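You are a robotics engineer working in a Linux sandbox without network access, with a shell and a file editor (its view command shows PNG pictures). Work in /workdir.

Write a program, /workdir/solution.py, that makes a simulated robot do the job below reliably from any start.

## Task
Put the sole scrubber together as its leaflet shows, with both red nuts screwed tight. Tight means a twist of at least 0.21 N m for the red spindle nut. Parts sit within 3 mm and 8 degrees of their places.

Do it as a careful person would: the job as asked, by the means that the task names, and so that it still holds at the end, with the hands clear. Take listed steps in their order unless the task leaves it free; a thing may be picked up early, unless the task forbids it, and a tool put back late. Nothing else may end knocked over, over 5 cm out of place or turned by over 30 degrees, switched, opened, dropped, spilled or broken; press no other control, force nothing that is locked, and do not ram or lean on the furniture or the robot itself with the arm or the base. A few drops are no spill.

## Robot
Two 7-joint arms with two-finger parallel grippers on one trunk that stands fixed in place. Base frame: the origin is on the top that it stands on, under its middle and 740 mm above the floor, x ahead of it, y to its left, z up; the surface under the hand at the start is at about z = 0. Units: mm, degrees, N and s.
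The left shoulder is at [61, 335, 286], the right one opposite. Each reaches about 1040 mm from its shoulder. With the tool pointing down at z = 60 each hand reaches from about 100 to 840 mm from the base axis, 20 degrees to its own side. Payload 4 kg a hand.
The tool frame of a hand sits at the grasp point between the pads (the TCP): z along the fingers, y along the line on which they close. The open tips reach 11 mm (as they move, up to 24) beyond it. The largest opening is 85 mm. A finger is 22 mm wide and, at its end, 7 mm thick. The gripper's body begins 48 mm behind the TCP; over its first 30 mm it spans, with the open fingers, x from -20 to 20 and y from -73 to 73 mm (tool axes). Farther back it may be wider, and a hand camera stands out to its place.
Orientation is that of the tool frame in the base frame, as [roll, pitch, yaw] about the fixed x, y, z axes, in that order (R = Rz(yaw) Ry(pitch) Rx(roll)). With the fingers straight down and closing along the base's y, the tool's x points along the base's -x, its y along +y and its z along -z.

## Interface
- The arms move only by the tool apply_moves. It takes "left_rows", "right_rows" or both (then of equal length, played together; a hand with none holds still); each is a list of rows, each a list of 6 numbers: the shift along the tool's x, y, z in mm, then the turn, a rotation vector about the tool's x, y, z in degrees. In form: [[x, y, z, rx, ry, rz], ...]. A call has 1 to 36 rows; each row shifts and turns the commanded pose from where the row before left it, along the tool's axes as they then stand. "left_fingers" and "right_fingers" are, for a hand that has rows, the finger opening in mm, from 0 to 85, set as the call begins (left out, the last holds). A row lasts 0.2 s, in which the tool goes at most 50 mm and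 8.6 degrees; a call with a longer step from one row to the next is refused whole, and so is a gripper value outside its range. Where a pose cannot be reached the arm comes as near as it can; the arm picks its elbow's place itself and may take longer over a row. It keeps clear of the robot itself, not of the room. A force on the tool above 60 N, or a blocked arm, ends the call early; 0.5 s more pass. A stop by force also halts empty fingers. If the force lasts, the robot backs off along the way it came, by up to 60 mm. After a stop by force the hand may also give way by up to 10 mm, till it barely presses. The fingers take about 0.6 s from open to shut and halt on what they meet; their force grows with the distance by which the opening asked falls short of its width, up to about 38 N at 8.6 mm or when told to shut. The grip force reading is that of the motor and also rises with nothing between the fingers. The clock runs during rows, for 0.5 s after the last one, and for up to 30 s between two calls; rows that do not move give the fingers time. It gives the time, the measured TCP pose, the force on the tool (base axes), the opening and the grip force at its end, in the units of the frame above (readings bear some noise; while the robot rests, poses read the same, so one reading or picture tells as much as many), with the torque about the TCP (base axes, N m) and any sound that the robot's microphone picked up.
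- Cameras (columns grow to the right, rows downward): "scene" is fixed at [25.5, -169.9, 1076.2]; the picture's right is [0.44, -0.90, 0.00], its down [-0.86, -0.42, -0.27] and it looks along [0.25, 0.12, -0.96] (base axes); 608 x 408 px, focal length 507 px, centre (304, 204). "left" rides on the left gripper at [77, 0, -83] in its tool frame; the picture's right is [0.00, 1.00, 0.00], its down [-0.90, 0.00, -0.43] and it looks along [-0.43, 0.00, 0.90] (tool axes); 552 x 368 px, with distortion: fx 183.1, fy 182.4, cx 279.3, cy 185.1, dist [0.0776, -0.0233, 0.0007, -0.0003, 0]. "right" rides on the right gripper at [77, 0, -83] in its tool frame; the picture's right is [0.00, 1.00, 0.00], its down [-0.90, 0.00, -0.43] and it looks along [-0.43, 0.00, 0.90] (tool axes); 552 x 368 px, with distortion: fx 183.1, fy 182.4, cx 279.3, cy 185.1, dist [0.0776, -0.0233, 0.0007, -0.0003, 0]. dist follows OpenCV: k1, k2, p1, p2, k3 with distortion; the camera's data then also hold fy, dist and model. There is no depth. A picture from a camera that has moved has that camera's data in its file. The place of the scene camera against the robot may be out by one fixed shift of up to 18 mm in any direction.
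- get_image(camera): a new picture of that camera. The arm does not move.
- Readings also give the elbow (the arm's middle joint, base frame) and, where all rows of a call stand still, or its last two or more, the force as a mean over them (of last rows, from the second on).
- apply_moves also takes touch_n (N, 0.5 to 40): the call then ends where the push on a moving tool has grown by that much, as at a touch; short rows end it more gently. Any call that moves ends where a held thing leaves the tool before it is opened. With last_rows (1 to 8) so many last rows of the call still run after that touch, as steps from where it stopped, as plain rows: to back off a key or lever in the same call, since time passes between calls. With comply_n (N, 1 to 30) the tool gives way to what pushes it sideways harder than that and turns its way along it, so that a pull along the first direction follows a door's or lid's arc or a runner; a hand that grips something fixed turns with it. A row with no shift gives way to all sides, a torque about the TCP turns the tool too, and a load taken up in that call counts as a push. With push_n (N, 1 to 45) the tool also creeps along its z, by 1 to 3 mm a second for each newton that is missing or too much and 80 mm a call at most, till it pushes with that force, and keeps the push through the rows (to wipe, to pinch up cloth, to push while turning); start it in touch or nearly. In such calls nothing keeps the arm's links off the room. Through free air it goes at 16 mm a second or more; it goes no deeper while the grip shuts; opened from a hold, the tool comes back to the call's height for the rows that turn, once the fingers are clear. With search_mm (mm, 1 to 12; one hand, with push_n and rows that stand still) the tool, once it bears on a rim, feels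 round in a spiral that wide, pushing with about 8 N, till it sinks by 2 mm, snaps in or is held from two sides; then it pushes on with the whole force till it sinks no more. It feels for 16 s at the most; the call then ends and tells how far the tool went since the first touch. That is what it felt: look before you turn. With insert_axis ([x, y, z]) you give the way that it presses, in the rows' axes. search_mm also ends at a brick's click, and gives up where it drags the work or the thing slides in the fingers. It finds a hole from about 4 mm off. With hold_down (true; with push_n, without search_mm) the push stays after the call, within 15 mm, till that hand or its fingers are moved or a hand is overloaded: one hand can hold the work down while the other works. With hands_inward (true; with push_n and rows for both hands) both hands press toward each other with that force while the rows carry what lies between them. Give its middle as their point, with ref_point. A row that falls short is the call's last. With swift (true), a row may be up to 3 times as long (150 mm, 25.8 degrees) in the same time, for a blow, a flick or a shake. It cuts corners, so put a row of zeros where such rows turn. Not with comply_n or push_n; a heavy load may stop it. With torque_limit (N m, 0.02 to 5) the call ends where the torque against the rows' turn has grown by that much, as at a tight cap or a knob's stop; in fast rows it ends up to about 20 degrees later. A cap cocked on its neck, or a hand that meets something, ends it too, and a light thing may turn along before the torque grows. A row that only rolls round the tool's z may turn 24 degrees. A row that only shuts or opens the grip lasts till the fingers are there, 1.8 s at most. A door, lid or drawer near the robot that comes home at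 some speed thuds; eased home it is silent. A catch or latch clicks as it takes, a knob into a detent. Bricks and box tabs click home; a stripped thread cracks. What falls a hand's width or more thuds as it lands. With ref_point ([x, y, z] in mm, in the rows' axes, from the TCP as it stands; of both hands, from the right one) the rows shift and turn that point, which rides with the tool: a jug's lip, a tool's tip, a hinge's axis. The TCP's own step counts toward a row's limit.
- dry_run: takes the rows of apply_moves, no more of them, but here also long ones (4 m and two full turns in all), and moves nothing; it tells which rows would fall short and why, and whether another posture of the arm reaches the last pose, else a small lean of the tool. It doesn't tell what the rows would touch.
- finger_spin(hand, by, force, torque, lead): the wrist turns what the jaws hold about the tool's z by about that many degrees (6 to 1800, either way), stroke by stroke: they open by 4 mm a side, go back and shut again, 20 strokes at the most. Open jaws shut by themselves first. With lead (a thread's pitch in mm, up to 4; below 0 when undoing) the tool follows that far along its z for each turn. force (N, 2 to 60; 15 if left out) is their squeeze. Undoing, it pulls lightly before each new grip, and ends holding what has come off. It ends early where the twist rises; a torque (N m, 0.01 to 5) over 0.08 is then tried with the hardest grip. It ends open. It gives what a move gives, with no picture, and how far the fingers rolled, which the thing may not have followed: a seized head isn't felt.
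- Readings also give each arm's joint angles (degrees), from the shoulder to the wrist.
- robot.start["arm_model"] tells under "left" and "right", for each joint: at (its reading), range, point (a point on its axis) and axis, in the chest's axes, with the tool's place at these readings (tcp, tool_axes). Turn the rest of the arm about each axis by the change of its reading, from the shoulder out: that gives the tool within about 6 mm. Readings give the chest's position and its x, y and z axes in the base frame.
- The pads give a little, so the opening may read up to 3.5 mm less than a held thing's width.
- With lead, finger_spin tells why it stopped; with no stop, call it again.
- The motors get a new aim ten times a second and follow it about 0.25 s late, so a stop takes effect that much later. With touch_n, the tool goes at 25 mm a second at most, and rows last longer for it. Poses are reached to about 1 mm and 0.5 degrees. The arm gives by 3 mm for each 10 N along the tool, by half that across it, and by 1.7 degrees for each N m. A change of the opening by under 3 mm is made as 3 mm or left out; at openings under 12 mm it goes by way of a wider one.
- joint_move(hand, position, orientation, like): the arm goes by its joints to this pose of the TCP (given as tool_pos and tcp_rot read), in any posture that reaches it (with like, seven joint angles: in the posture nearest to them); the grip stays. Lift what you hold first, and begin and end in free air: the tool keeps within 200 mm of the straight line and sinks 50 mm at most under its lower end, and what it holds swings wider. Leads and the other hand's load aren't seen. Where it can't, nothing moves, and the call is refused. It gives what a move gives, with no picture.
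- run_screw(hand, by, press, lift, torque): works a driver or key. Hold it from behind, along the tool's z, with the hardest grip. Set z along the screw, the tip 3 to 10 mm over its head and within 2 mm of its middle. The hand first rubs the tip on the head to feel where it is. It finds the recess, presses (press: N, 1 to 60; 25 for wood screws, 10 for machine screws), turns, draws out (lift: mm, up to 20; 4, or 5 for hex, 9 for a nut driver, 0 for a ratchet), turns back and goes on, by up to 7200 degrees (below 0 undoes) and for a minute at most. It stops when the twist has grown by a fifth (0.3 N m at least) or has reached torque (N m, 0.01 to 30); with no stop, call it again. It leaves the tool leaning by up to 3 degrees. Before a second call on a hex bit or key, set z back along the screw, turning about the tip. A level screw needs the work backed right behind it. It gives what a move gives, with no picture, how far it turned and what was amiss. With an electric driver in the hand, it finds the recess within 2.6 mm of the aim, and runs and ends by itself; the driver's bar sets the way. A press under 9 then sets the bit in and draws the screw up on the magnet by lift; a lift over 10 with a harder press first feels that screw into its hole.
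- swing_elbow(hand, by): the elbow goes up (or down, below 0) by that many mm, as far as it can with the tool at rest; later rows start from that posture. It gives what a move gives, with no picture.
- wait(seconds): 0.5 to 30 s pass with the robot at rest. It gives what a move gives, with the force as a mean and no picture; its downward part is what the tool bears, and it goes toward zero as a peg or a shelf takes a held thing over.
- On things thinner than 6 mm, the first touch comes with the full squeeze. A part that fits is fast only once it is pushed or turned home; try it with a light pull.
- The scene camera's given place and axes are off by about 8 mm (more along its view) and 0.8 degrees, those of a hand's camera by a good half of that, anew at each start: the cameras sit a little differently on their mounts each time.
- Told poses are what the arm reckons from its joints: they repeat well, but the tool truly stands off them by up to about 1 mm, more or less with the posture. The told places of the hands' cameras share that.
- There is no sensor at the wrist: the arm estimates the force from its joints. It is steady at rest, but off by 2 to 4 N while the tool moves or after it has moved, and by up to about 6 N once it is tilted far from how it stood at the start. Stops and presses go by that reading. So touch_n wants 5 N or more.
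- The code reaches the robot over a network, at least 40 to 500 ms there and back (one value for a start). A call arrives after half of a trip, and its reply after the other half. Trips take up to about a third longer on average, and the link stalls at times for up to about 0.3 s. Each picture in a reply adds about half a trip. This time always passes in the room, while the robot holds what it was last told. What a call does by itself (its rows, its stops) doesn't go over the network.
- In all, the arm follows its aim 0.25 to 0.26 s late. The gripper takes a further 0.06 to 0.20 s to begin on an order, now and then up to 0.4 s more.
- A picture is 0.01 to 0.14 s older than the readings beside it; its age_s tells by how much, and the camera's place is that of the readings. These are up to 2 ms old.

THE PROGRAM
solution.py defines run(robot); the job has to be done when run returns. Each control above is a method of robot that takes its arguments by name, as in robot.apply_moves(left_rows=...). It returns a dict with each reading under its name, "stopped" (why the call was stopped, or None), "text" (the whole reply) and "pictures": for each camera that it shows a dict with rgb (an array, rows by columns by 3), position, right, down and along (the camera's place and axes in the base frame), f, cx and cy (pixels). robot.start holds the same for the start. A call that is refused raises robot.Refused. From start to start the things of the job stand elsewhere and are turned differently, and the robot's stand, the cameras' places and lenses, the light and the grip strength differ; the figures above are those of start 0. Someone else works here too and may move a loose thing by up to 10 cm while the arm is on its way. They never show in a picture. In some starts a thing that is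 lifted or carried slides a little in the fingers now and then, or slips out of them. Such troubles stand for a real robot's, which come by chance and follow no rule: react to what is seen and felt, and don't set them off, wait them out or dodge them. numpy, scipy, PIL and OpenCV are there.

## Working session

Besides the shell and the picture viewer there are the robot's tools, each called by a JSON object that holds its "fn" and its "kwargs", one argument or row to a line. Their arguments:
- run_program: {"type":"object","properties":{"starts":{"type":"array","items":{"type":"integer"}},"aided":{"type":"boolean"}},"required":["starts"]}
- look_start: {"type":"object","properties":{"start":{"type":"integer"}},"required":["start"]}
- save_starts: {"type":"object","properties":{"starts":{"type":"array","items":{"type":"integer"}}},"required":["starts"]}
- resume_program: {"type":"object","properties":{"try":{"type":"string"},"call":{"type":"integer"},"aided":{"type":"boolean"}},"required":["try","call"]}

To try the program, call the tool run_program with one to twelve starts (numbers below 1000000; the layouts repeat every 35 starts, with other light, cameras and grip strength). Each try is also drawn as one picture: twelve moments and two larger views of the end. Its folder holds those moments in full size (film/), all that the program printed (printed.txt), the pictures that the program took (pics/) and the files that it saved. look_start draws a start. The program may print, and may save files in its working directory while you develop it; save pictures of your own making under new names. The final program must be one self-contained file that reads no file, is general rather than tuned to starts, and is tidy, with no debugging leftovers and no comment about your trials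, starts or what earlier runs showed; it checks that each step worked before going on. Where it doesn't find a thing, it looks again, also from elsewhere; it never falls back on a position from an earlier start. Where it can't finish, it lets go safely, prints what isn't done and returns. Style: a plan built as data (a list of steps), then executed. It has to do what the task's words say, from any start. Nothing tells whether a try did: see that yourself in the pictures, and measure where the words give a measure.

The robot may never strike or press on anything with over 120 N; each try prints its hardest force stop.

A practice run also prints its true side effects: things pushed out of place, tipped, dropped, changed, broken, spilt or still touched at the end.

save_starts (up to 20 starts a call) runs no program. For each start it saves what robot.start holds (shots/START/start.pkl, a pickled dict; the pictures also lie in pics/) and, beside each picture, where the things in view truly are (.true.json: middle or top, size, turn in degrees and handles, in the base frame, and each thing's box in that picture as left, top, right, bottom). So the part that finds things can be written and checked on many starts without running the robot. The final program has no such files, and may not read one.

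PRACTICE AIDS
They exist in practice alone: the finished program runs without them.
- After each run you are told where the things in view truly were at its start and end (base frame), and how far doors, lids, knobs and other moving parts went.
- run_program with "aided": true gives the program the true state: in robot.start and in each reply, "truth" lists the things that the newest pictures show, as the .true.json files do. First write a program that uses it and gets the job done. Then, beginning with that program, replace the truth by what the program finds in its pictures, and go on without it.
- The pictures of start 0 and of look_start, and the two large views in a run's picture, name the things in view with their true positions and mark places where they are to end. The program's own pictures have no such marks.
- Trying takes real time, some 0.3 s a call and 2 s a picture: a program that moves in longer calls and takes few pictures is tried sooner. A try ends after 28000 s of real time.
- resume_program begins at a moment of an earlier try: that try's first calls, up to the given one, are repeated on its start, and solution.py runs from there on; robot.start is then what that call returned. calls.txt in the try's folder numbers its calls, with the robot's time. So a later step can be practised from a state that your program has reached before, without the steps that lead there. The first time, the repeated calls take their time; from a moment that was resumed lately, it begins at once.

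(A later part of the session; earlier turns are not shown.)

```bash
cd /workdir; cat src/f_hand.py src/g_plan.py
```

```text
# ---------------------------------------------------------------- driving a hand

class Setback(Exception):
    """Something did not go as planned; the step can be tried anew."""


class Slip(Setback):
    """A part has left the fingers."""


@dataclass
class Load:
    part: "Part"
    hold: Pose  # the tool's pose in the part's frame
    width: float


class Hand:
    """One arm with its gripper and camera, as the program drives it."""

    def __init__(self, robot, name):
        self.robot, self.name = robot, name
        self.arm = Arm(robot.start, name)
        self.bound_for = None  # the posture of its last swing
        self.read(robot.start)
        self.aim = self.tool  # the commanded pose, from which rows go on
        self.trail = []  # the poses by which the hand gets back from its work into free air
        self.load = None
        self.parked = False
        self.eye = Eye(robot.start["pictures"][name], self.tool)

    def read(self, reply):
        rotation = Rotation.from_euler("xyz", reply[f"{self.name}_tcp_rot"], degrees=True)
        self.tool = Pose(np.array(reply[f"{self.name}_tool_pos"], float), rotation.as_matrix())
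        self.joints = np.array(reply[f"{self.name}_joint angles"], float)
        self.width = reply[f"{self.name}_width"]
        self.stopped = reply["stopped"] or ""
        if "blocked" in self.stopped and self.bound_for is not None:
            self.arm.shunned.append(self.bound_for)

    @property
    def foot(self):
        """The height of its load's foot."""
        return (self.tool * self.load.hold.inverse()).p[2]

    def holds(self, width):
        return max(width - 4, 2) < self.width < width + 6.5

    def check_load(self, since):
        """Make sure that the fingers still have what they had at that place."""
        if self.load and not self.holds(self.load.width):
            part = self.load.part
            part.lose(since)
            self.let_go()
            raise Slip(f"the {part.name} has slipped out of the fingers")

    def look(self):
        return View(self.eye, self.robot.get_image(camera=self.name)["pictures"][self.name]["rgb"], self.tool)

    def swing(self, joints, back=True):
        """Go to a posture by the joints; where something stops the arm, it goes back by a leg."""
        self.bound_for = joints
        for leg in self.arm.legs(self.joints, joints):
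            start, goal = self.joints, self.arm.links(leg)[2]
            angles = Rotation.from_matrix(goal.R).as_euler("xyz", degrees=True)
            try:
                self.read(self.robot.joint_move(hand=self.name, position=goal.p.tolist(), orientation=angles.tolist(),
                                                like=leg.tolist()))
            except self.robot.Refused as refusal:
                self.arm.shunned += [(start + leg) / 2, joints]
                raise Setback(f"a move was refused: {refusal}") from refusal
            stopped, arrived = self.stopped, not self.stopped and np.linalg.norm(self.tool.p - goal.p) < 4
            self.aim, self.parked = goal if arrived else self.tool, False
            self.check_load(self.arm.links(start)[2].p)
            if not arrived:
                if back:
                    self.swing(start, back=False)
                raise Setback(f"the arm did not arrive: {stopped}")

    def can_follow(self, tools):
        rows = [start.step_to(goal).tolist() for start, goal in zip([self.aim] + tools, tools)]
        return "fall short" not in self.robot.dry_run(**{f"{self.name}_rows": rows})["text"]

    def slide(self, goal, step=30.0, roll=6.0, opening=None, **options):
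        """Go straight to a pose; true if the tool got there with no stop."""
        start = self.aim
        way, twist = goal.p - start.p, start.step_to(goal)[3:]
        count = int(np.clip(np.ceil(max(np.linalg.norm(way) / step, np.linalg.norm(twist) / roll)), 1, 36))
        axes = [start.nudged([0, 0, 0, *twist * k / count]).R for k in range(count)]
        options[f"{self.name}_rows"] = [[*(R.T @ way / count).tolist(), *(twist / count).tolist()] for R in axes]
        if opening is not None:
            options[f"{self.name}_fingers"] = float(opening)
        self.read(self.robot.apply_moves(**options))
        arrived = not self.stopped and np.linalg.norm(self.tool.p - goal.p) < 5
        if arrived:
            self.aim = goal
        elif "row's line" in self.stopped:
            share = np.clip((self.tool.p - start.p) @ way / max(way @ way, 1e-9), 0, 1)
            self.aim = start.nudged([*start.R.T @ way * share, *twist * share])
        else:
            self.aim = self.tool
        self.check_load(start.p)
        return arrived

    def move(self, goal, **options):
        """Like slide, but it has to get there; a miss with no stop is made good once."""
        if not self.slide(goal, **options) and (self.stopped or not self.slide(goal, **options)):
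            raise Setback(f"the tool did not arrive: {self.stopped or 'it fell short'}")

    def rise(self):
        """Go back up the trail."""
        while self.trail:
            goal = self.trail.pop()
            if goal.p[2] > self.aim.p[2] + 1:
                self.move(goal, touch_n=20)

    def grip(self, opening):
        self.slide(self.aim, opening=opening)

    def let_go(self):
        width, self.load = self.load.width, None
        self.grip(min(width + RELEASE, 85))

    def unload(self):
        """Set the load down on whatever is under it."""
        above = self.aim
        self.slide(above.shifted(UP * -above.p[2]), step=8, touch_n=6)
        self.let_go()
        self.slide(above, touch_n=12)

    def stroke(self, start, angle, roll, twist):
        """Take hold of the nut at this pose, turn it on and let go; true if this twist stopped the turn."""
        width = KINDS["nut"].width
        self.aim = self.aim.shifted(UP * (self.tool.p - self.aim.p))  # the arm follows the thread down by itself
        self.move(start, roll=15)
        self.grip(0)
        held = self.holds(width)
        if held:
            self.slide(start.nudged([0, 0, THREAD_PITCH * angle / 360, 0, 0, angle]), roll=roll, torque_limit=twist)
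        borne = "torque grew" in self.stopped
        self.grip(width + SPARE)
        if not held:
            raise Slip("the fingers did not close well on the nut")
        return borne


# ---------------------------------------------------------------- choosing grasps and ways

PARK = np.array([0.0, -10, 0, 40, 0, 50, 90])
TUCKED = np.array([0.0, 0, 95, 0, 85])  # the middle joints of an arm that is drawn in, with the hand hanging high
LEANS = range(-40, 61, 10)
NEAR = 50.0  # from where the hand has its last look at a part
HOVER_Z = 180.0  # of a part's foot over the housing
LOWEST_ON_SPINDLE = 75.0  # any lower and the spindle's pin would meet the palm
HANDY = level_grid(np.arange(160, 560, 40), np.arange(-440, 441, 40), 0.0).reshape(-1, 3)  # places in easy reach
DETOUR = 30.0  # the cost of a move that only takes a part to a handier place
SPARE, RELEASE = 16.0, 11.0  # how much wider than a part the fingers come down on it, and leave it


def tip_reach(opening):
    """How far the fingertips stand beyond the TCP."""
    return np.interp(opening, [10, 30, 40, 50, 55, 65, 75, 85], [24.5, 23.7, 22.6, 21.1, 20.1, 17.8, 14.8, 11.0])


@cache
def hand_balls(opening):
    """Balls that cover the hand: rows of x, y, z in the tool's axes and radius."""
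    tip, half = tip_reach(opening), opening / 2
    knuckle = [np.interp(opening, [0, 50, 85], values) for values in ([55, 61, 62], [-64, -76, -87])]
    finger = np.array([(x, half + 3.5, tip - 3.5, 3.5) for x in (-7.5, 0, 7.5)]
                      + [(x, half + out, tip - back, out) for x in (-5, 5) for out, back in ((6, 19), (8, 36))]
                      + [(x, y, z, 11) for x in (-6, 6) for y, z in np.linspace((half + 15, tip - 50), knuckle, 4)]
                      + [(0, 0.6 * half + 8, -52, 20), (0, 30, -88, 24), (56, 11, -146, 18), (56, 32, -146, 18)])
    body = ([(0, 0, -68, 21), (-41, 0, -95, 19), (-41, 0, -110, 19), (82, 0, -99, 21), (55, 0, -116, 11)]
            + [(0, 0, -z, 42 if z < 220 else 47) for z in range(120, 320, 30)])
    return np.r_[finger, finger * [1, -1, 1, 1], body]


def load_balls(load):
    """Balls that cover the hand together with the edges of its load."""
    points = load.hold.inverse()(load.part.kind.edges)
    return np.r_[hand_balls(load.width), np.c_[points, np.ones(len(points))]]


def clearance(arm, postures, balls, solids):
    """For each posture, the least gap between the solids or the bench and the arm with these balls on its tool."""
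    points = []
    for joints in postures:
        elbow, wrist, tool = arm.links(joints)
        points.append(np.r_[tool(balls[:, :3]), np.linspace(wrist, elbow, 7), np.linspace(elbow, arm.shoulder, 9)[:5]])
    points, radii = np.array(points), np.r_[balls[:, 3], np.full(12, 50.0)]
    over_bench = np.where(radii > 10, points[..., 2], np.inf)  # the fingers may come near it
    links = np.arange(len(radii)) >= len(balls)
    return (np.min([over_bench] + [solid.distance(points) - solid.berth * links for solid in solids], 0) - radii).min(1)


def room(arm, tools, balls, solids):
    """The clearance along a row of tool poses; far below zero if the arm can't follow them smoothly."""
    postures = arm.follow(tools)
    return clearance(arm, postures, balls, solids).min() if postures else -999.0


def awkwardness(arm, tool):
    """Grows where the wrist is nearly straight, turned over or near the end of its spin."""
    joints = arm.posture(tool)
    if joints is None:
        return 999.0
    roll, tip, spin = np.abs(joints[4:])
    return max(30 - tip, 0) / 5 + max(roll - 60, 0) / 25 + (spin / 150) ** 4


def lowering(kind, seat, hold):
    """Tool poses on the way from over the housing down to where a part is let go."""
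    lowest = max(seat.p[2], LOWEST_ON_SPINDLE * kind.round)
    return [seat.shifted(UP * (z - seat.p[2])) * hold for z in np.linspace(HOVER_Z, lowest, 4)]


def descent(tool):
    return [tool.shifted(UP * above) for above in (150, 110, 70, 35, 0)]


def approach(tool, last=NEAR, shift=UP * 100):
    """Poses from free air to a tool pose: down by this shift, then a last stretch along the fingers."""
    near = tool.shifted(-last * tool.R[:, 2])
    return [near.shifted(by) for by in (shift + UP * (NEAR - last), shift * [1, 1, 0] + UP * 25)] + [near, tool]


def finely(tools):
    """The same way with two more poses on each stretch."""
    return [Pose(p, a.R) for a, b in zip(tools, tools[1:]) for p in np.linspace(a.p, b.p, 4)[:3]] + tools[-1:]


def best_of(options, cost, merit, cap, floor=-150.0):
    """The option whose capped merit less its cost is highest, and that score; None if all are under the floor."""
    best, top = None, floor
    for price, option in sorted(((cost(option), option) for option in options), key=lambda pair: pair[0]):
        if cap - price <= top:
            break
        score = min(merit(option), cap) - price
        if score > top:
            best, top = option, score
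    return best, top


def best_approach(arm, tool, balls, solids, last):
    """The approach to a tool pose that slants off what is near, and leaves the most room."""
    def merit(shift):
        postures = arm.follow(finely(approach(tool, last, shift)))
        if not postures:
            return -999.0
        gaps = clearance(arm, postures, balls, solids)
        return min(gaps[:4].min(), 18) + 0.3 * min(gaps[0], 40) + 3 * min(gaps.min() - min(gaps[-1], 6), 0)

    shifts = [shift for top in (100, 160) for shift in [UP * top, *circle(25, top, 8)[0], *circle(50, top, 8)[0]]]
    best = best_of(shifts, lambda shift: 0.05 * np.hypot(*shift[:2]) + 0.02 * shift[2], merit, 30)[0]
    return approach(tool, last, shifts[0] if best is None else best)


@dataclass(eq=False)
class Part:
    name: str
    pose: Pose = None  # None while it isn't known where the part is
    mounted: bool = False
    tries: list = field(default_factory=list)  # the grasps that were tried on it
    lost_at: np.ndarray = None  # where it went missing, till it has been looked for

    def lose(self, place):
        self.pose, self.mounted, self.lost_at = None, False, place

    @property
    def kind(self):
        return KINDS[self.name]

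    @property
    def ready(self):
        """Whether it stands upright on the bench."""
        return self.pose.upright and self.pose.p[2] < 2

    def pinches(self):
        """The ways to close the pads on it: along which of its own axes (None for any level line), and the hand's yaw."""
        if self.kind.round and abs(self.pose.R[2, 2]) > 0.97:
            return [(None, yaw) for yaw in range(0, 360, 5)]
        return [(axis, np.degrees(np.arctan2(*self.pose.R[1::-1, axis])) + side)
                for axis, side in product((1, 2), (-90, 90)) if abs(self.pose.R[2, axis]) < 0.7]


@dataclass
class Grasp:
    hand: Hand
    part: Part
    axis: int
    yaw: float
    lean: float
    spare: float

    @property
    def by_foot(self):
        """A guard on its side is pinched above its plate by the foot, as the plate's thin edge gives no hold."""
        return self.part.name == "guard" and self.axis == 2 and abs(self.part.pose.R[2, 1]) > 0.7

    @property
    def width(self):
        kind = self.part.kind
        return kind.slabs[0][2] if self.by_foot else kind.height if self.axis == 2 else kind.width

    @property
    def opening(self):
        return self.width + self.spare

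    def tool(self):
        """The tool's pose with the pads on the part."""
        part, kind, pose = self.part, self.part.kind, self.part.pose
        closing = turn("z", self.yaw)[:, 1]
        if self.axis:
            closing = pose.R[:, self.axis] * np.sign(pose.R[:, self.axis] @ closing)
        ahead = unit(np.cross(closing, UP))
        axes = np.c_[ahead, closing, np.cross(ahead, closing)] @ pointing_down(0, self.lean)
        tip = tip_reach(self.width)
        pinch = axes @ [-4 * np.clip(self.lean / 20, -1, 1), 0, tip - 6]
        drop = -tip * axes[2, 2] + 11 * abs(axes[2, 0]) + (self.width / 2 + 5) * abs(axes[2, 1])
        middle = pose([0, 0, self.width / 2 if self.axis == 2 else max(kind.height / 2, kind.floor + 2)])
        floor = max(kind.bottom(pose), 0) + (kind.floor if part.ready else 1.5)
        tips = floor if part.ready else max(floor, middle[2] + (1 if self.by_foot else -8))
        return Pose(np.array([middle[0] - pinch[0], middle[1] - pinch[1], tips + drop]), axes)

    def load(self):
        hold = self.part.pose.inverse() * self.tool()
        if not self.axis and not self.part.kind.period:  # it has no front, so its y may be counted along the pads
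            hold = Pose.flat(0, 0, 0, np.degrees(np.arctan2(*hold.R[:2, 1]))) * hold
        return Load(self.part, hold, self.width)

    def likeness(self, other):
        unlike = abs(wrap(other.yaw - self.yaw)) / 40 + abs(other.lean - self.lean) / 20 + abs(other.spare - self.spare) / 8
        return np.exp(-unlike) * (other.hand is self.hand)

    def cost(self):
        """Prefer an upright and wide open hand, a short reach, the arm at work already, and no repeat of a failure."""
        repeats = sum(3 + 7 * self.likeness(other) for other in self.part.tries)
        offset, tool = self.part.pose.p - self.hand.arm.shoulder, self.tool()
        return (0.15 * abs(self.lean) + 0.15 * max(-self.lean, 0) + 0.6 * (SPARE - self.spare)
                + 0.006 * np.hypot(*offset[:2]) + repeats + 1.0 * self.hand.parked + awkwardness(self.hand.arm, tool))


class Bench:
    """What is known of the bench: the housing as each arm reckons it, the parts, and all else as solids."""

    def __init__(self, hands):
        self.hands, self.housing, self.others = hands, {}, []
        self.parts = [Part(name) for action, name, _ in PLAN if action == "mount"]

    def loose(self, name=None):
        return [part for part in self.parts if part.pose and not part.mounted and name in (None, part.name)]

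    def solids(self, hand, without=None, axis=None, spindles=(-1, 1)):
        """All that this hand has to keep off, but for one part or what stands on one upright axis."""
        housing = self.housing[hand.name]
        things = [part_solid(part.kind, part.pose) for part in self.parts if part.pose and part is not without]
        things += [Solid.column(housing([0, side * SPINDLE_Y, 0]), 7, PIN_Z) for side in spindles]
        things = [solid for solid in things if axis is None or np.hypot(*(solid.middle - axis)[:2]) > 6]
        bases = [ArmBase(other.arm, 330 if other is hand else 750) for other in self.hands]
        trunk = [Solid.column(np.zeros(2), 62, 135), Solid.column(np.zeros(2), 36, 1100)]
        return things + bases + trunk + [Solid.box(housing, HOUSING_HALF, DECK_Z + 2)] + self.others

    def stack(self, side):
        """The parts on one spindle, from the bottom up."""
        axis = self.housing[HANDS[0]]([0, side * SPINDLE_Y, 0])
        return sorted((part for part in self.parts if part.mounted and np.hypot(*(part.pose.p - axis)[:2]) < 6),
                      key=lambda part: part.pose.p[2])

    def seat(self, hand, name, side):
        """Where the next part of this name goes."""
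        housing = self.housing[hand.name]
        if not KINDS[name].round:
            return housing * Pose.flat(0, side * SLOT_Y, DECK_Z)
        top = COLLAR_Z + sum(part.kind.height for part in self.stack(side))
        return housing * Pose.flat(0, side * SPINDLE_Y, THREAD_Z if name == "nut" else top)

    def seating(self, hand, load, side):
        """The best of the turns in which a load fits its seat, and its score."""
        kind, seat = load.part.kind, self.seat(hand, load.part.name, side)
        balls, solids = hand_balls(kind.width + RELEASE), self.solids(hand, load.part, seat.p)
        return best_of([seat * Pose.flat(0, 0, 0, yaw) for yaw in np.arange(0, 360, kind.period or 30)],
                       lambda pose: awkwardness(hand.arm, pose * load.hold),
                       lambda pose: room(hand.arm, lowering(kind, pose, load.hold), balls, solids), 6, floor=-20)

    def laying(self, hand, load, foresight=False):
        """The best pose in which to set a load down on a free patch, if possible nearer to upright, and its score.

        With foresight, the pose also has to allow the next quarter turn.
        """
        part, balls, solids = load.part, hand_balls(min(load.width + RELEASE, 85)), self.solids(hand, load.part)
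        spare = np.min([solid.distance(HANDY) for solid in solids], 0) - np.hypot(*part.kind.half)
        worth = np.minimum(spare, 60) - 0.03 * np.linalg.norm(HANDY - part.pose.p, axis=1)
        spots, turns, options = [], part.kind.quarter_turns(part.pose.R), []
        for index in np.argsort(-worth):
            if spare[index] > 10 and all(np.linalg.norm(HANDY[index] - HANDY[other]) > 70 for other in spots):
                spots.append(index)
        for rest in part.kind.rests:
            _, tilt, down = rest[2] @ load.hold.R
            if part.kind.quarter_turns(rest) <= turns and abs(tilt) < 0.3 and down < -0.3:
                for index, yaw in product(spots[:10], range(0, 360, 30)):
                    hull = part.kind.hull @ (turn("z", yaw) @ rest).T
                    pose = Pose(HANDY[index] - [*hull.mean(0)[:2], hull[:, 2].min()], turn("z", yaw) @ rest)
                    options.append((pose, 0.05 * (worth.max() - worth[index]) + DETOUR * (part.kind.quarter_turns(rest) == turns > 0)))

        def merit(option):
            gap = room(hand.arm, descent(option[0] * load.hold), balls, solids) - 8
            if gap < -10 or not foresight or not part.kind.quarter_turns(option[0].R):
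                return gap if gap >= -10 else -999.0
            held_at, part.pose = part.pose, option[0]
            then = self.choose_grasp([part], 0)[1]
            part.pose = held_at
            return min(gap, max(then + 10, -30))

        best, score = best_of(options, lambda option: option[1] + awkwardness(hand.arm, option[0] * load.hold), merit, 6)
        return best and best[0], score

    def choose_grasp(self, parts, side):
        """The one of these parts, the arm and the grasp with the most room at both ends, and its score."""
        options = [Grasp(hand, part, axis, yaw, lean, spare)
                   for part, hand, lean, spare in product(parts, self.hands, LEANS, (SPARE, SPARE / 2))
                   for axis, yaw in part.pinches()]
        solids = {(hand, part): self.solids(hand, part) for part, hand in product(parts, self.hands)}

        def merit(grasp):
            hand, part = grasp.hand, grasp.part
            gap = room(hand.arm, finely(approach(grasp.tool())), hand_balls(grasp.opening), solids[hand, part])
            if gap < (-2 if part.tries else -10):  # the solids are generous, so a tight grasp is worth one try
                return -999.0
            pose, then = self.seating(hand, grasp.load(), side) if part.ready else (None, 0)
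            if not pose:
                pose, then = self.laying(hand, grasp.load())
                then -= DETOUR * part.ready
            return min(gap, 14) + 2 * min(gap - 4, 0) + min(then - 5, 0) if pose else -999.0

        return best_of(options, Grasp.cost, merit, 14)

    def choose_drag(self, part):
        """The arm, the pose of its shut fingers on top of a part, and the shift that takes the part best into the open."""
        edges, solids = part.pose(part.kind.edges), {hand: self.solids(hand, part) for hand in self.hands}
        top = np.append(part.pose(part.kind.middle)[:2], edges[:, 2].max())

        def gain(way):
            track = edges + np.linspace(0, 1, 12)[:, None, None] * way
            gaps = np.min([solid.distance(track) for solid in solids[self.hands[0]]], (0, 2))
            return (min(gaps[-1], 30) + 4 * min(gaps.min() - min(gaps[0], 3), 0) - 0.03 * np.linalg.norm(way)
                    - 0.1 * np.hypot(*(HANDY - top - way).T[:2]).min())

        def merit(option):
            hand, tool, way, _ = option
            return 3 * room(hand.arm, finely(approach(tool) + [tool.shifted(way)]), hand_balls(0), solids[hand])

        ways = sorted((way for length in (60, 120, 200) for way in circle(length, 0, 24)[0]), key=gain)[-8:]
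        poses = [(Pose(top, pointing_down(yaw, lean)).nudged([0, 0, -tip_reach(0), 0, 0, 0]), 0.2 * abs(lean))
                 for yaw, lean in product(range(0, 360, 30), LEANS)]
        options = [(hand, tool, way, cost - worth + 0.3 * awkwardness(hand.arm, tool))
                   for hand, (tool, cost), (way, worth) in product(self.hands, poses, zip(ways, map(gain, ways)))]
        best = best_of(options, lambda option: option[3], merit, 24)[0]
        if not best or merit(best) < -12:
            raise Setback(f"the {part.name} lies where the fingers don't get to it")
        return best[:3]

    def route(self, hand, goal):
        """Postures by which the arm swings to a goal posture with room to spare."""
        if not self.others:  # the survey keeps high above the bench
            return [goal]
        arm, start = hand.arm, hand.joints
        balls = load_balls(hand.load) if hand.load else hand_balls(round(hand.width))
        solids = self.solids(hand, hand.load and hand.load.part)

        def beside(joints):
            shifts = [UP * 70, UP * 160, *circle(110, 90, 8)[0]]
            vias = [arm.posture(arm.links(joints)[2].shifted(by)) for by in shifts]
            return [via for via in vias if via is not None] + [np.r_[joints[0], TUCKED, joints[6]]]

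        def postures(way):
            return np.concatenate([np.linspace(a, b, 2 + int(np.abs(b - a).max() / 4)) for a, b in zip([start] + way, way)])

        def merit(way):
            return clearance(arm, postures(way), balls, solids).min()

        ends = min(*clearance(arm, [start, goal], balls, solids), 30)
        ways = [[goal]] + [[via, goal] for joints in (start, goal, (start + goal) / 2) for via in beside(joints)]
        ways += [[first, second, goal] for first, second in product(beside(start), beside(goal))]
        way = best_of(ways, lambda option: 3 * len(option) + 10 * arm.trespasses(postures(option)), merit, ends - 2)[0]
        if not way or merit(way) < min(ends - 4, 14):
            arm.shunned.append(goal)
            raise Setback("there is no free way for the arm")
        return way
```

```bash
cd /workdir; cat src/h_job.py
```

```text
# ---------------------------------------------------------------- the job

SURVEY = [  # x, y (outward), z, yaw (outward), lean: views that cover an arm's half of the bench
    (420, 200, 300, 10, 0), (520, 300, 320, 20, -10), (480, 290, 280, 90, -15), (310, 290, 270, 95, -20),
    (330, 300, 270, 165, -20), (340, 150, 270, 180, 0), (210, 90, 270, 180, -10), (250, 100, 270, 265, -15)]
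ROUND_THE_HOUSING = [  # ahead, aside, z, yaw: views for the calibration
    (35, 0, 235, 270), (30, -60, 205, 180), (30, 60, 205, 180), (35, 0, 235, 90), (30, 60, 205, 5), (30, -60, 205, 5)]
SEARCH_PLACES = np.array([(x, y, 0.0) for x, y in [*product((230, 500), (0, -300, 300)), (90, -170), (90, 170)]])
PECKS = [  # shifts along a round part's x and y, and turns, tried where it doesn't go over its spindle
    (0, 0, 0), (1, 0, 0), (-1, 0, 0), (0, 1, 0), (0, -1, 0), (0, 0, 6), (0, 0, -6),
    (1.2, 1.2, 0), (-1.2, 1.2, 0), (-1.2, -1.2, 0), (1.2, -1.2, 0), (0, 0, 12), (0, 0, -12)]
SIDESTEPS = (0, 0.8, -0.8, 1.6, -1.6, 0.4, -0.4, 2.4, -2.4, 1.2, -1.2)  # likewise across an oblong part
DIP = 4.5  # the slope of an oblong part with one end on the deck and the other on its frame
# Strokes on a nut: the angle, the angle per row, and the twist (N m) at which the stroke ends.
RUN = (150.0, 15.0, 0.3)  # runs it down; the twist is the 0.21 asked for and a margin for the arm's estimate
PROOF = (30.0, 3.0, 0.3)  # tries whether it is tight; the estimate is steadier in a slow turn
PULL_UP = (150.0, 15.0, 0.7)  # takes it on as far as even a weak grip can
SQUEEZE = 12.0  # short of a part's width: the full grip, and fingers that miss it don't reach on into the bench
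PRESS = 2.5  # how far the fingers are aimed into a part that they drag; the arm's give makes it some 8 N
ATTEMPTS = 12


def area(middle, reach):
    """The x and y of the cells of a map round a place."""
    return [np.arange(centre - half, centre + half, CELL) for centre, half in zip(middle, np.broadcast_to(reach, 2))]


class Job:
    def __init__(self, robot):
        self.hands = [Hand(robot, name) for name in HANDS]
        self.bench = Bench(self.hands)
        self.vain_searches = 0  # after each of them the hands look from other sides

    # ---- moving about

    def park(self, hand):
        if not hand.parked:
            hand.rise()
            for joints in self.bench.route(hand, PARK):
                hand.swing(joints)
            hand.parked = True

    def travel(self, hand, tools):
        """Swing the hand through free air to the first of these poses, ready to go on down through the others."""
        postures = hand.arm.follow(tools)
        if not postures:
            raise Setback("a pose is out of reach")
        hand.rise()
        for other in self.hands:
            if other is not hand:
                self.park(other)
        for joints in self.bench.route(hand, postures[0]):
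            hand.swing(joints)
        if tools[1:] and not hand.can_follow(tools[1:]):
            raise Setback("the arm can't go down there")
        hand.trail = tools[:-1]

    def tour(self, hand, tools):
        """Pictures from those of the poses that the hand gets to."""
        views = []
        for tool in tools:
            with suppress(Setback):
                self.travel(hand, [tool])
                views.append(hand.look())
        return views

    def nearest_hand(self, place):
        return min(self.hands, key=lambda hand: np.linalg.norm(hand.arm.shoulder - place) + 150 * hand.parked)

    # ---- looking

    def overview(self, hand, lift=0):
        side = SIDE[hand.name]
        return self.tour(hand, [Pose(np.array([x, side * y, z + lift]), pointing_down(side * yaw, lean))
                                for x, y, z, yaw, lean in SURVEY])

    def circle_housing(self, hand, housing):
        side = SIDE[hand.name]
        return self.tour(hand, [Pose((housing * Pose.flat(0, 0, 0, side * yaw))([ahead, side * aside, z]),
                                     pointing_down(housing.yaw + side * yaw)) for ahead, aside, z, yaw in ROUND_THE_HOUSING])

    def look_round(self, place, backs=(-30, 40, 120)):
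        """Pictures of a place from several sides, with the tool standing back from it by the first length that fits."""
        hand = self.nearest_hand(place)
        solids, tools = self.bench.solids(hand), []
        for quarter in np.arange(0, 360, 90) + 25 * self.vain_searches:
            options = [Pose(turn("z", quarter + yaw) @ [-back, 0, z] + place * [1, 1, 0], pointing_down(quarter + yaw, lean))
                       for z, lean, back, yaw in product((200, 260), (0, -20, 20), backs, (0, -30, 30))]
            tools += [tool for tool in options if room(hand.arm, [tool], hand_balls(85), solids) > 25][:1]
        hand.rise()
        hand.grip(85)
        return self.tour(hand, tools)

    def survey(self):
        """Calibrate both cameras, and find the housing, the parts and all that is in the way."""
        bench, views, housing = self.bench, [], None
        for hand in self.hands:
            wide = self.overview(hand)
            hand.eye.balance(wide)
            housing = housing or spot_housing(wide) or spot_housing(self.overview(hand, lift=60))
            if not housing:
                raise Setback("the housing was not found")
            close = self.circle_housing(hand, housing)
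            housing, misfit = calibrate(close, housing) if len(close) > 3 else (None, np.inf)
            if misfit > 0.7:
                raise Setback("the views of the housing do not agree")
            bench.housing[hand.name] = housing
            views += wide + close
        self.update(views, *area((380, 0), (400, 620)))
        bench.others = map_bench(views, bench.solids(self.hands[0]))

    def update(self, views, xs, ys):
        """Bring the places of the loose parts in an area up to date; true if any lies elsewhere than thought."""
        bench, news, changed = self.bench, [], False
        fixed = bench.others + [Solid.box(bench.housing[HANDS[0]], HOUSING_HALF, FRAME_Z)]
        unseen = [part for part in bench.parts if not part.mounted]
        for name, rough in spot_parts(views, xs, ys):
            pose = min(solid.distance(rough.p) for solid in fixed) > -8 and sight(views, name, rough)
            same = [part for part in bench.loose(name) if pose and np.linalg.norm(part.pose.p - pose.p) < 15]
            unseen = [part for part in unseen if part not in same]
            if pose and not same:
                news.append((name, pose))

        def may_be_at(part, pose):
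            if not part.pose:
                return len(views) > 1
            return (np.linalg.norm(part.pose.p - pose.p) < 140 and showing(views, part.pose(part.kind.middle))
                    and not sight(views, part.name, part.pose))

        for name, pose in news:
            part = next((part for part in unseen if part.name == name and may_be_at(part, pose)), None)
            if part:
                part.pose, changed = pose, True
                unseen.remove(part)
        return changed

    def search(self, part):
        """Look for a part, however it lies: round the place where it went missing, then farther off."""
        last, part.lost_at = part.lost_at, None
        places = SEARCH_PLACES if last is None else [last, *sorted(SEARCH_PLACES, key=lambda p: np.linalg.norm(p - last))]
        for place in places:
            views = self.look_round(place)
            if len(views) > 1:
                self.update(views, *area(place, 260))
                rest = (self.bench.solids(self.hands[0], part, spindles=()),
                        [other.pose for other in self.bench.parts if other.pose and other is not part and other.kind is part.kind])
                for rough in [part.pose] if part.pose else spot_lost(views, part.name, *area(place, 260), *rest):
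                    middle = rough(part.kind.middle)
                    near = showing(views, middle) + self.look_round(middle, backs=(60, 20, -30, 120))
                    part.pose = next(spot_lost(near, part.name, *area(middle, 60), *rest), part.pose)
                    if part.pose:
                        return
        self.vain_searches += 1

    # ---- handling

    def confirm(self, grasp, close):
        """Measure the part from where the hand is, and make sure that nothing round it has been moved."""
        part = grasp.part
        if not part.ready:  # it has just been measured from all round
            return part.pose
        view = grasp.hand.look()
        pose = sight([view], part.name, part.pose) if close or view.shows(part.pose(part.kind.hull)).all() else part.pose
        if not pose:
            part.lose(part.pose.p)
            raise Setback(f"the {part.name} was not seen where it lay")
        planned, part.pose = grasp.tool(), pose
        if not part.ready or np.abs(planned.step_to(grasp.tool())).max() > 8:
            part.tries = []
            raise Setback(f"the {part.name} has been moved")
        if self.update([view], *area(pose.p, 160)):
            raise Setback("a part has been moved")
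        return pose

    @staticmethod
    def take(grasp):
        """Shut the fingers on the part, and see how it sits between them."""
        hand, part, load = grasp.hand, grasp.part, grasp.load()
        hand.grip(max(load.width - SQUEEZE, 0))
        if not hand.holds(load.width):
            hand.grip(grasp.opening)
            part.lose(part.pose.p)
            raise Setback(f"the fingers did not close well on the {part.name}")
        pose, closing = hand.tool * load.hold.inverse(), hand.tool.R[:, 1]
        if part.ready and part.kind.round:
            seen, support = measure([hand.look()], part.name, part.pose)
            if support > SEEN and seen.upright and abs(closing @ (seen.p - pose.p)) < 1.5:
                part.pose = seen
        if part.ready:  # the pads have brought it to their middle, and squared it unless it is round
            centred = part.pose.p + closing * (closing @ (pose.p - part.pose.p))
            pose = Pose.flat(*centred[:2], 0, (part.pose if part.kind.round else pose).yaw)
        part.pose, hand.load = pose, Load(part, pose.inverse() * hand.tool, load.width)

    def pick(self, grasp):
        """Take a part and lift it into free air."""
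        hand, part = grasp.hand, grasp.part
        opening, solids = grasp.opening, self.bench.solids(hand, part)
        part.tries.append(grasp)
        hand.grip(opening)
        self.travel(hand, best_approach(hand.arm, grasp.tool(), hand_balls(opening), solids, NEAR))
        hand.grip(85)
        sightings = [part.pose, self.confirm(grasp, close=False)]
        for tool in hand.trail[1:]:
            hand.move(tool, opening=opening, touch_n=12)
        sightings.append(self.confirm(grasp, close=True))
        if not part.kind.round:  # nothing will centre it lengthwise, so go by the middle one of the sightings
            length = part.pose.R[:, 0]
            part.pose = part.pose.shifted(length * np.median([length @ (pose.p - part.pose.p) for pose in sightings]))
        if not hand.slide(grasp.tool(), step=5, touch_n=8) and np.linalg.norm(hand.tool.p - grasp.tool().p) > 5:
            raise Setback(f"the fingers met something on their way to the {part.name}")
        self.take(grasp)
        hand.trail = best_approach(hand.arm, hand.aim, load_balls(hand.load), solids, 12)[:-1]
        hand.rise()

    def set_down(self, hand):
        """Lay what the hand holds on a free patch of the bench, or else back where it lay."""
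        part = hand.load.part
        pose = self.bench.laying(hand, hand.load, foresight=True)[0] or part.pose
        tool = pose * hand.load.hold
        self.travel(hand, descent(tool))
        hand.move(tool.shifted(UP * 20), touch_n=10)
        hand.slide(tool.shifted(UP * -4), step=2, touch_n=6)
        hand.let_go()
        part.lose(pose(part.kind.middle))
        part.tries = []
        hand.rise()

    def drag(self, part):
        """Draw a part that the fingers can't get round into the open, by pressing on its top."""
        hand, tool, way = self.bench.choose_drag(part)
        heights = part.pose(part.kind.hull)[:, 2]
        bottom = tool.shifted(UP * (max(heights.min() - 10, 2) - heights.max()))
        hand.rise()
        hand.grip(0)
        self.travel(hand, best_approach(hand.arm, tool, hand_balls(0), self.bench.solids(hand, part), 12))
        part.lose(part.pose(part.kind.middle) + way / 2)
        part.tries = []
        for pose in hand.trail[1:]:
            hand.move(pose, touch_n=10)
        if not hand.slide(bottom, step=1.5, touch_n=6):
            hand.slide(hand.aim.shifted(UP * -PRESS))
            hand.slide(hand.aim.shifted(way), step=6, touch_n=20)
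            hand.trail = best_approach(hand.arm, hand.aim, hand_balls(0), self.bench.solids(hand), 12)[:-1]
        hand.rise()

    def insert(self, hand, seat):
        """Lower the load into its seat and let it go."""
        load, kind = hand.load, hand.load.part.kind
        rim, aside = (PIN_Z, 8) if kind.round else (FRAME_Z, 3)

        # Setting it on the rim first levels it, and tells how far it has slid down in the fingers.
        beside = seat * Pose.flat(*aside * load.hold.R[:2, 1], rim - seat.p[2]) * load.hold
        hand.move(beside.shifted(UP * 14), touch_n=12)
        hand.slide(beside.shifted(UP * -5), step=1.5, touch_n=6 if kind.round else 9)
        if hand.foot > rim + 10:
            raise Setback("the part meets something above its seat")
        load.hold = load.hold.shifted(UP * max(hand.foot - rim, -1))

        if not (self.thread_on if kind.round else self.slot_in)(hand, seat):
            raise Setback("the part does not go into its seat")
        hand.let_go()

    @staticmethod
    def thread_on(hand, seat):
        """Lower a round load over its spindle, feeling round where it lands on an edge; true once it is on."""
        def tool(z):
            return seat * Pose.flat(peck[0], peck[1], z - seat.p[2], peck[2]) * hand.load.hold

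        ledge = SHOULDER_Z if hand.load.part.kind.period else PIN_Z  # the lowest edge on which it may catch
        lowest = max(seat.p[2], LOWEST_ON_SPINDLE)
        for (scale, force), steps in product(((1, 6), (0.5, 11)), PECKS):
            peck = scale * np.array(steps)
            hand.move(tool(hand.foot + 4), touch_n=15)
            hand.slide(tool(lowest - 3 * (lowest == seat.p[2])), step=2, touch_n=force)
            if hand.foot < min(lowest + 9, ledge - 1.5):
                return True
        return False

    @staticmethod
    def slot_in(hand, seat):
        """Dip one end of an oblong load into its frame, push it up to the wall and lower the other; true once it is in."""
        def tool(ahead, z, dip):
            return seat * Pose(end + [way * ahead, aside, z - DECK_Z], turn("y", way * dip)) * Pose.flat(*-end) * hold

        hold, way = hand.load.hold, -np.sign(seat.R[0, 0])  # the end nearer to the robot goes first
        end = np.array([way * hand.load.part.kind.half[0], 0, 0])
        for aside in SIDESTEPS:
            hand.move(tool(-5, FRAME_Z + 4, DIP), touch_n=15)
            hand.slide(tool(-5, DECK_Z - 2, DIP), step=1, touch_n=9)
            if hand.foot < FRAME_Z - 1.5:
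                hand.slide(tool(4, DECK_Z + 1, DIP), step=0.7, touch_n=6)
                wall = way * ((seat.inverse() * hand.tool * hold.inverse())(end) - end)[0]
                hand.slide(tool(wall, DECK_Z + 1, 0), roll=0.7, touch_n=12)
                hand.slide(tool(wall, DECK_Z - 4, 0), step=1, touch_n=11)
                if hand.foot < DECK_Z + 1.5:
                    return True
        return False

    def fetch(self, name, side):
        """Pick up a part of this name, after standing upright on the bench all that has fallen. Returns the hand."""
        bench = self.bench
        for _ in range(8):
            for part in bench.parts:
                if not part.pose and (part.lost_at is not None or part.name == name and not bench.loose(name)):
                    self.search(part)
            parts = [part for part in bench.loose() if not part.ready][:1] or bench.loose(name)
            if not parts:
                raise Setback(f"no {name} was found")
            grasp = bench.choose_grasp(parts, side)[0]
            if not grasp or len(grasp.part.tries) > 2:
                self.drag(grasp.part if grasp else parts[0])
                continue
            fits = grasp.part.ready and bench.seating(grasp.hand, grasp.load(), side)[0]
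            self.pick(grasp)
            if fits:
                return grasp.hand
            self.set_down(grasp.hand)
        raise Setback(f"the {name} does not come to stand upright")

    def mount(self, name, side):
        """Put a part of this name in its seat, unless one that is missing is seen to have got there."""
        part = next((part for part in self.bench.parts if part.name == name and not part.pose), None)
        seat = self.bench.seat(self.hands[0], name, side)
        if not part or not on_seat(self.look_round(seat.p), name, seat):
            hand = self.fetch(name, side)
            part, seat = hand.load.part, self.bench.seating(hand, hand.load, side)[0]
            if not seat:
                raise Setback(f"the {name} can't be set in as it is held")
            self.travel(hand, lowering(part.kind, seat, hand.load.hold))
            del hand.trail[1:]
            self.insert(hand, seat)
            part.lose(seat.p)
            hand.rise()
            if not on_seat([hand.look()], name, seat):
                raise Setback(f"the {name} is not in its seat")
        part.pose, part.mounted = seat, True

    def tighten(self, name, side):
        """Run the nut down stroke by stroke, until it lies on the stack and bears the twist again and again."""
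        if self.bench.stack(side)[-1].name != name:
            self.mount(name, side)
        *_, below, nut = self.bench.stack(side)
        hand, top = self.nearest_hand(nut.pose.p), below.pose.p[2] + below.kind.height
        home = self.bench.housing[hand.name] * Pose.flat(0, side * SPINDLE_Y, top)
        x, y, _ = home.p - hand.arm.shoulder
        tool = Pose(home([0, 0, 3 + tip_reach(nut.kind.width)]), pointing_down(np.degrees(np.arctan2(y, x)) + 180))
        start = tool.nudged([0, 0, 0, 0, 0, -RUN[0] / 2])
        self.travel(hand, [tool.shifted(UP * 55), tool])
        hand.grip(nut.kind.width + SPARE)
        hand.move(tool, step=5, touch_n=8)
        tight = False
        with suppress(Slip):
            tight = any(hand.stroke(start, *RUN) and sum(hand.stroke(start, *PROOF) for _ in range(4)) >= 3
                        for _ in range(24))
            for _ in range(6 * tight):
                hand.stroke(start, *PULL_UP)
        hand.rise()
        if not (tight and (on_seat([hand.look()], name, home) or on_seat(self.look_round(home.p), name, home))):
            nut.lose(home.p)
            raise Setback("the nut does not come tight on its stack")
        nut.pose = home

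    def recover(self):
        """Get into free air, and lay down what is still held."""
        for hand in self.hands:
            hand.rise()
            if hand.load:
                self.set_down(hand)

    def attempt(self, action, *details):
        """Carry out one step, anew after each setback; returns what kept it from being done, if anything."""
        trouble = None
        for _ in range(ATTEMPTS):
            try:
                self.recover()
                return getattr(self, action)(*details)
            except Setback as setback:
                trouble = setback
        return trouble


def run(robot):
    job = Job(robot)
    steps = [("survey",)] + PLAN
    for index, step in enumerate(steps):
        trouble = job.attempt(*step)
        if trouble:
            print(f"Stopped, as {trouble}. Not done: {steps[index:]}")
            break
    else:
        print("The sole scrubber is put together and both nuts are tight.")
    for hand in job.hands:
        if job.attempt("park", hand) and hand.load:
            with suppress(Setback):
                hand.unload()
```

```bash
cd /workdir; cat dev/x_slot.py; cat dev/hooks.py; cat src/d_arm.py; grep -n "def on_seat" -A32 src/c_parts.py
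```

```text
# ---- experiment: repeated insertions with errors put in
PLAN=[('mount','brush',0),('mount','guard',-1)]
_ins=Job.insert
def _insert(self,hand,seat):
    rng=np.random.default_rng(int(abs(hand.tool.p).sum()*1000)); real=Hand.let_go; top=hand.aim; name=hand.load.part.name
    for k in range(8):
        err=rng.uniform(-1,1,3)*[2.2,1.5,0.8]; n0=REC.n
        Hand.let_go=lambda h:None
        try:
            _ins(self,hand,seat*Pose.flat(err[0],err[1],0,err[2])); ok='ok'
        except Slip: Hand.let_go=real; raise
        except Setback as e: ok=str(e)
        Hand.let_go=real
        dbg('TRIAL',name,err.round(1),'calls',REC.n-n0,'foot %.1f'%hand.foot,ok,_near(name,seat.p),f'#{n0}')
        hand.slide(hand.aim.shifted(UP*25),step=3,touch_n=15)
    if name=='brush':
        hand.move(top)
        for d in (20,40,80,160):
            for s in (1,0):
                t0=REC.clock; hand.swing(hand.arm.posture(top.shifted(np.array([-d*s,0,0.])))); dbg('JM',d,'%.2f'%(REC.clock-t0))
    return _ins(self,hand,seat)
Job.insert=_insert


# ---- dev hooks
import pickle as _pk, os as _os, sys as _sys, json as _js, io as _io
def _kindof(n):
    for k,v in {'black brush':'black ring','blue brush':'blue ring','white brush':'white ring','flange':'flange','nut':'nut','guard':'guard','sole brush':'brush'}.items():
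        if k in n: return v
def _near(name,p):
    c=[t for t in REC.truth if _kindof(t['name'])==name]
    if not c: return None
    t=min(c,key=lambda t:np.linalg.norm(np.array(t['centre'])-p)); return t['centre'],t['yaw'],t['tilt']
def _wrapm(cls,name,pre=None,post=None):
    f=getattr(cls,name); static=isinstance(cls.__dict__[name],staticmethod)
    def g(*a,**k):
        if pre: pre(*a,**k)
        try: r=f(*a,**k)
        except Setback as e:
            if not getattr(e,'told',0): e.told=1; dbg(f'!! #{REC.n} t={REC.clock} SETBACK in {name}:',e)
            raise
        if post: post(r,*a,**k)
        return r
    setattr(cls,name,staticmethod(g) if static else g)
def _wrapf(name,post):
    f=globals()[name]
    def g(*a,**k):
        r=f(*a,**k); post(r,*a,**k); return r
    globals()[name]=g
class _Pk(_pk.Pickler):
    def persistent_id(s,o):
        if o is REC: return 'REC'
        if isinstance(o,type) and globals().get(o.__name__) is o and o.__module__==Job.__module__: return 'cls:'+o.__name__
class _Up(_pk.Unpickler):
    def persistent_load(s,i): return REC if i=='REC' else globals()[i[4:]]
def _save(job):
    _os.makedirs('jobs',exist_ok=True)
    with open(f'jobs/{REC.n}.pkl','wb') as f: _Pk(f).dump((job,REC.step))
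_wrapm(Job,'attempt',lambda j,*a:setattr(REC,'step',REC.step+1))
_wrapm(Job,'mount',lambda j,n,s:dbg(f'== #{REC.n} t={REC.clock} mount',n,s))
_wrapm(Job,'tighten',lambda j,n,s:dbg(f'== #{REC.n} t={REC.clock} tighten',n,s))
_wrapm(Job,'recover',_save); _wrapm(Job,'travel')
_wrapm(Job,'search',lambda j,p:(setattr(REC,'last',p.lost_at),dbg(f'#{REC.n} search',p.name,p.lost_at)),lambda r,j,p:dbg(f'#{REC.n}  found',p.pose and (p.pose(p.kind.middle),p.pose.R[2],p.pose.R[:,0]),'truth',p.pose and _near(p.name,p.pose.p)))
_wrapm(Job,'look_round',lambda j,p,**k:dbg(f'#{REC.n} look_round',p))
_wrapm(Bench,'choose_drag',None,lambda r,b,p:dbg(f'#{REC.n} DRAG',p.name,p.pose(p.kind.middle),r[0].name,r[1].R[:,2],r[2]))
_wrapf('on_seat',lambda r,v,n,s:r or dbg(f'!! #{REC.n} NOT ON SEAT',n,len(v)))
_wrapm(Job,'set_down',lambda j,h:dbg(f'#{REC.n} set_down'))
_wrapm(Job,'survey',None,lambda r,j:dbg('survey',{h:(P.p,round(P.yaw,2)) for h,P in j.bench.housing.items()},'missing',[p.name for p in j.bench.parts if not p.pose],'solids',len(j.bench.others)))
_wrapm(Job,'update',None,lambda r,j,v,*a:(r and len(v)<20) and dbg('update changed',[(p.name,p.pose and p.pose.p[:2].round()) for p in j.bench.parts if not p.mounted]))
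_wrapm(Job,'pick',lambda j,g:dbg(f'pick {g.hand.name} {g.part.pose.p.round()} up {g.part.pose.R[2].round(1)} axis {g.axis} yaw {g.yaw%360:.0f} lean {g.lean} spare {g.spare} gap {room(g.hand.arm,finely(approach(g.tool())),hand_balls(g.opening),j.bench.solids(g.hand,g.part)):.1f}'))
_wrapm(Job,'take',None,lambda r,g:dbg(f'  held #{REC.n}',g.part.pose.p[:2],round(g.part.pose.yaw,1),'w',g.hand.width,'in tool',g.hand.load.hold.inverse().p,'truth',_near(g.part.name,g.part.pose.p)))
_wrapf('best_approach',lambda r,a,t,*x:np.hypot(*(r[0].p-r[2].p)[:2])>1 and dbg('  slant',r[0].p-r[2].p))
_wrapm(Job,'insert',lambda j,h,seat:(setattr(REC,'n0',REC.n),setattr(REC,'hz',h.load.hold.p[2]),setattr(REC,'load',h.load)),
       lambda r,j,h,seat:dbg('  in: calls',REC.n-REC.n0,'foot %.1f slid %.1f'%(REC.foot,REC.load.hold.p[2]-REC.hz),'seat',seat.p,round(seat.yaw),'truth',_near(REC.name,seat.p)))
_wrapm(Hand,'let_go',lambda h:(setattr(REC,'foot',h.foot),setattr(REC,'name',h.load.part.name)))
_wrapm(Bench,'route',None,lambda r,b,h,g:len(r)>1 and dbg('  route',len(r)))
def _ny(h): return [(t['centre'][2],t['yaw']) for t in REC.truth if 'nut' in t['name'] and np.hypot(*(h.tool.p-t['centre'])[:2])<9]
_wrapm(Hand,'stroke',None,lambda r,h,t,a,*x:dbg('  stroke',a,r,'z',h.tool.p[2],'q3',h.joints[2],_ny(h)))
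_wrapf('on_seat',lambda r,v,n,s:n=='nut' and v and dbg('  nut at','%.1f %.2f'%(lambda f:(f[0].p[2],np.median(f[1])))(Silhouettes(v,n).fit(s,RISE)),'want',s.p[2]))
# ---------------------------------------------------------------- the arms

class Arm:
    """Kinematics of one arm, kept in the elbow-up posture in which its links lie in an upright plane."""

    def __init__(self, start, hand):
        model = start["arm_model"][hand]
        chest = Pose(np.array(start["chest position"]), np.array(start["chest axes"]).T)
        points, tcp = chest(model["point"]), chest(model["tcp"])
        self.shoulder = np.array([points[0, 0], points[0, 1], points[1, 2]])
        self.upper, self.fore, self.hand = np.linalg.norm(np.diff([*points[1:6:2], tcp], axis=0), axis=1)
        self.limits = np.array(model["range"]) + np.outer([5, 3, 3, 4, 5, 4, 7], [1, -1])
        self.limits[0, 1] = 86  # the arm stays in front of the trunk
        self.limits[3, 0], self.limits[5, 0] = 22, 12  # a nearly straight elbow or wrist follows rows badly
        side = SIDE[hand]
        self.signs = np.array([-side, 1, side, 1, side, 1, side])
        self.shunned = []  # postures near which the arm has met something, or was not let pass

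    def posture(self, tool):
        """Joint angles that reach the tool pose, or None."""
        wrist = tool.p - self.hand * tool.R[:, 2] - self.shoulder
        bend = (wrist @ wrist - self.upper ** 2 - self.fore ** 2) / (2 * self.upper * self.fore)
        if abs(bend) > 1:
            return None
        bend = np.arccos(bend)
        pitch = np.arctan2(np.hypot(*wrist[:2]), wrist[2]) - np.arctan2(self.fore * np.sin(bend),
                                                                        self.upper + self.fore * np.cos(bend))
        swing, pitch, bend = np.degrees([np.arctan2(wrist[1], wrist[0]), pitch, bend])
        rest = (turn("z", swing) @ turn("y", pitch + bend)).T @ tool.R * [-1, -1, 1]
        roll = np.degrees(np.arctan2(rest[1, 2], rest[0, 2]))
        rest = turn("z", -roll) @ rest
        tip, spin = np.degrees([np.arctan2(rest[0, 2], rest[2, 2]), np.arctan2(rest[1, 0], rest[1, 1])])
        joints = np.array([swing, pitch, 0, bend, roll, tip, spin]) * self.signs
        possible = np.all((joints > self.limits[:, 0]) & (joints < self.limits[:, 1]))
        return joints if possible and not self.trespasses(joints) else None

    def trespasses(self, postures):
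        """How many of the shunned postures these come near."""
        return sum(np.abs(postures - other).max(-1).min() < 15 for other in self.shunned)

    def follow(self, tools):
        """Postures that go smoothly through a row of tool poses, or None."""
        postures = []
        for tool in tools:
            postures.append(self.posture(tool))
            if postures[-1] is None:
                return None
        return postures if np.abs(np.diff(postures, axis=0)).max(initial=0) < 35 else None

    def legs(self, start, goal):
        """Postures that cut a swing into legs so short that the arm takes each straight in its joints."""
        middle = (start + goal) / 2
        ends = [self.links(joints)[2].p for joints in (start, middle, goal)]
        if np.linalg.norm((ends[0] + ends[2]) / 2 - ends[1]) < 70 and np.all(np.abs(goal - start) < [90] * 6 + [140]):
            return [goal]
        return self.legs(start, middle) + self.legs(middle, goal)

    def links(self, joints):
        """Elbow, wrist and tool pose at these joint angles."""
        q = joints * self.signs
        axes = turn("z", q[0]) @ turn("y", q[1])
        elbow = self.shoulder + self.upper * axes[:, 2]
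        axes = axes @ turn("z", q[2]) @ turn("y", q[3])
        wrist = elbow + self.fore * axes[:, 2]
        axes = axes @ turn("z", q[4]) @ turn("y", q[5]) @ turn("z", q[6]) * [-1, -1, 1]
        return elbow, wrist, Pose(wrist + self.hand * axes[:, 2], axes)


299:def on_seat(views, name, seat):
300-    """Whether the views show a part of this name on this seat."""
301-    kind = KINDS[name]
302-    if not views:
303-        return False
304-    if name == "nut":  # as far down its thread as this, or farther
305-        pose, overlaps = Silhouettes(views, name).fit(seat, RISE)
306-        return np.median(overlaps) > 0.5 and -14 < pose.p[2] - seat.p[2] < 4
307-    if not kind.round:
308-        pose, support = measure(views, name, seat)
309-        return support > 0.5 and np.abs(seat.step_to(pose)).max() < 6
310-    return name == disc_name(views, kind, seat)
311-
312-
313-def disc_name(views, kind, pose):
314-    """Which flange or ring lies in this pose, by the colours of its face; None if it looks like neither."""
315-    def sample(view):
316-        face = kind.face(pose, view.camera.p)
317-        return view.sample(view.colours(), pose([circle(radius, face)[0] for radius in (11.5, kind.half[0] - 4)]))[0]
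318-
319-    hub, rim = np.concatenate([sample(view) for view in views], 1)
320-    orange, light = np.mean(tint(hub, "orange") > 0.1), np.median(tint(hub, "light"))
321-    tinge = np.median(np.abs(tint(rim, "blue")) + np.abs(tint(rim, "green")))
322-    if orange > 0.5 and np.median(tint(rim, "blue")) > 0.3:
323-        return "blue ring"
324-    if orange > 0.5 and tinge < 0.25:
325-        return "white ring" if np.median(tint(rim, "light")) > 0.6 * light else "black ring"
326-    return "flange" if orange < 0.1 and light > 0.22 + 2.2 * tinge else None
327-
328-
329-def spot_lost(views, name, xs, ys, solids, known):
330-    """Poses in which a part of this name may lie in the area, off the solids and besides the known poses of its like."""
331-    kind = KINDS[name]
```

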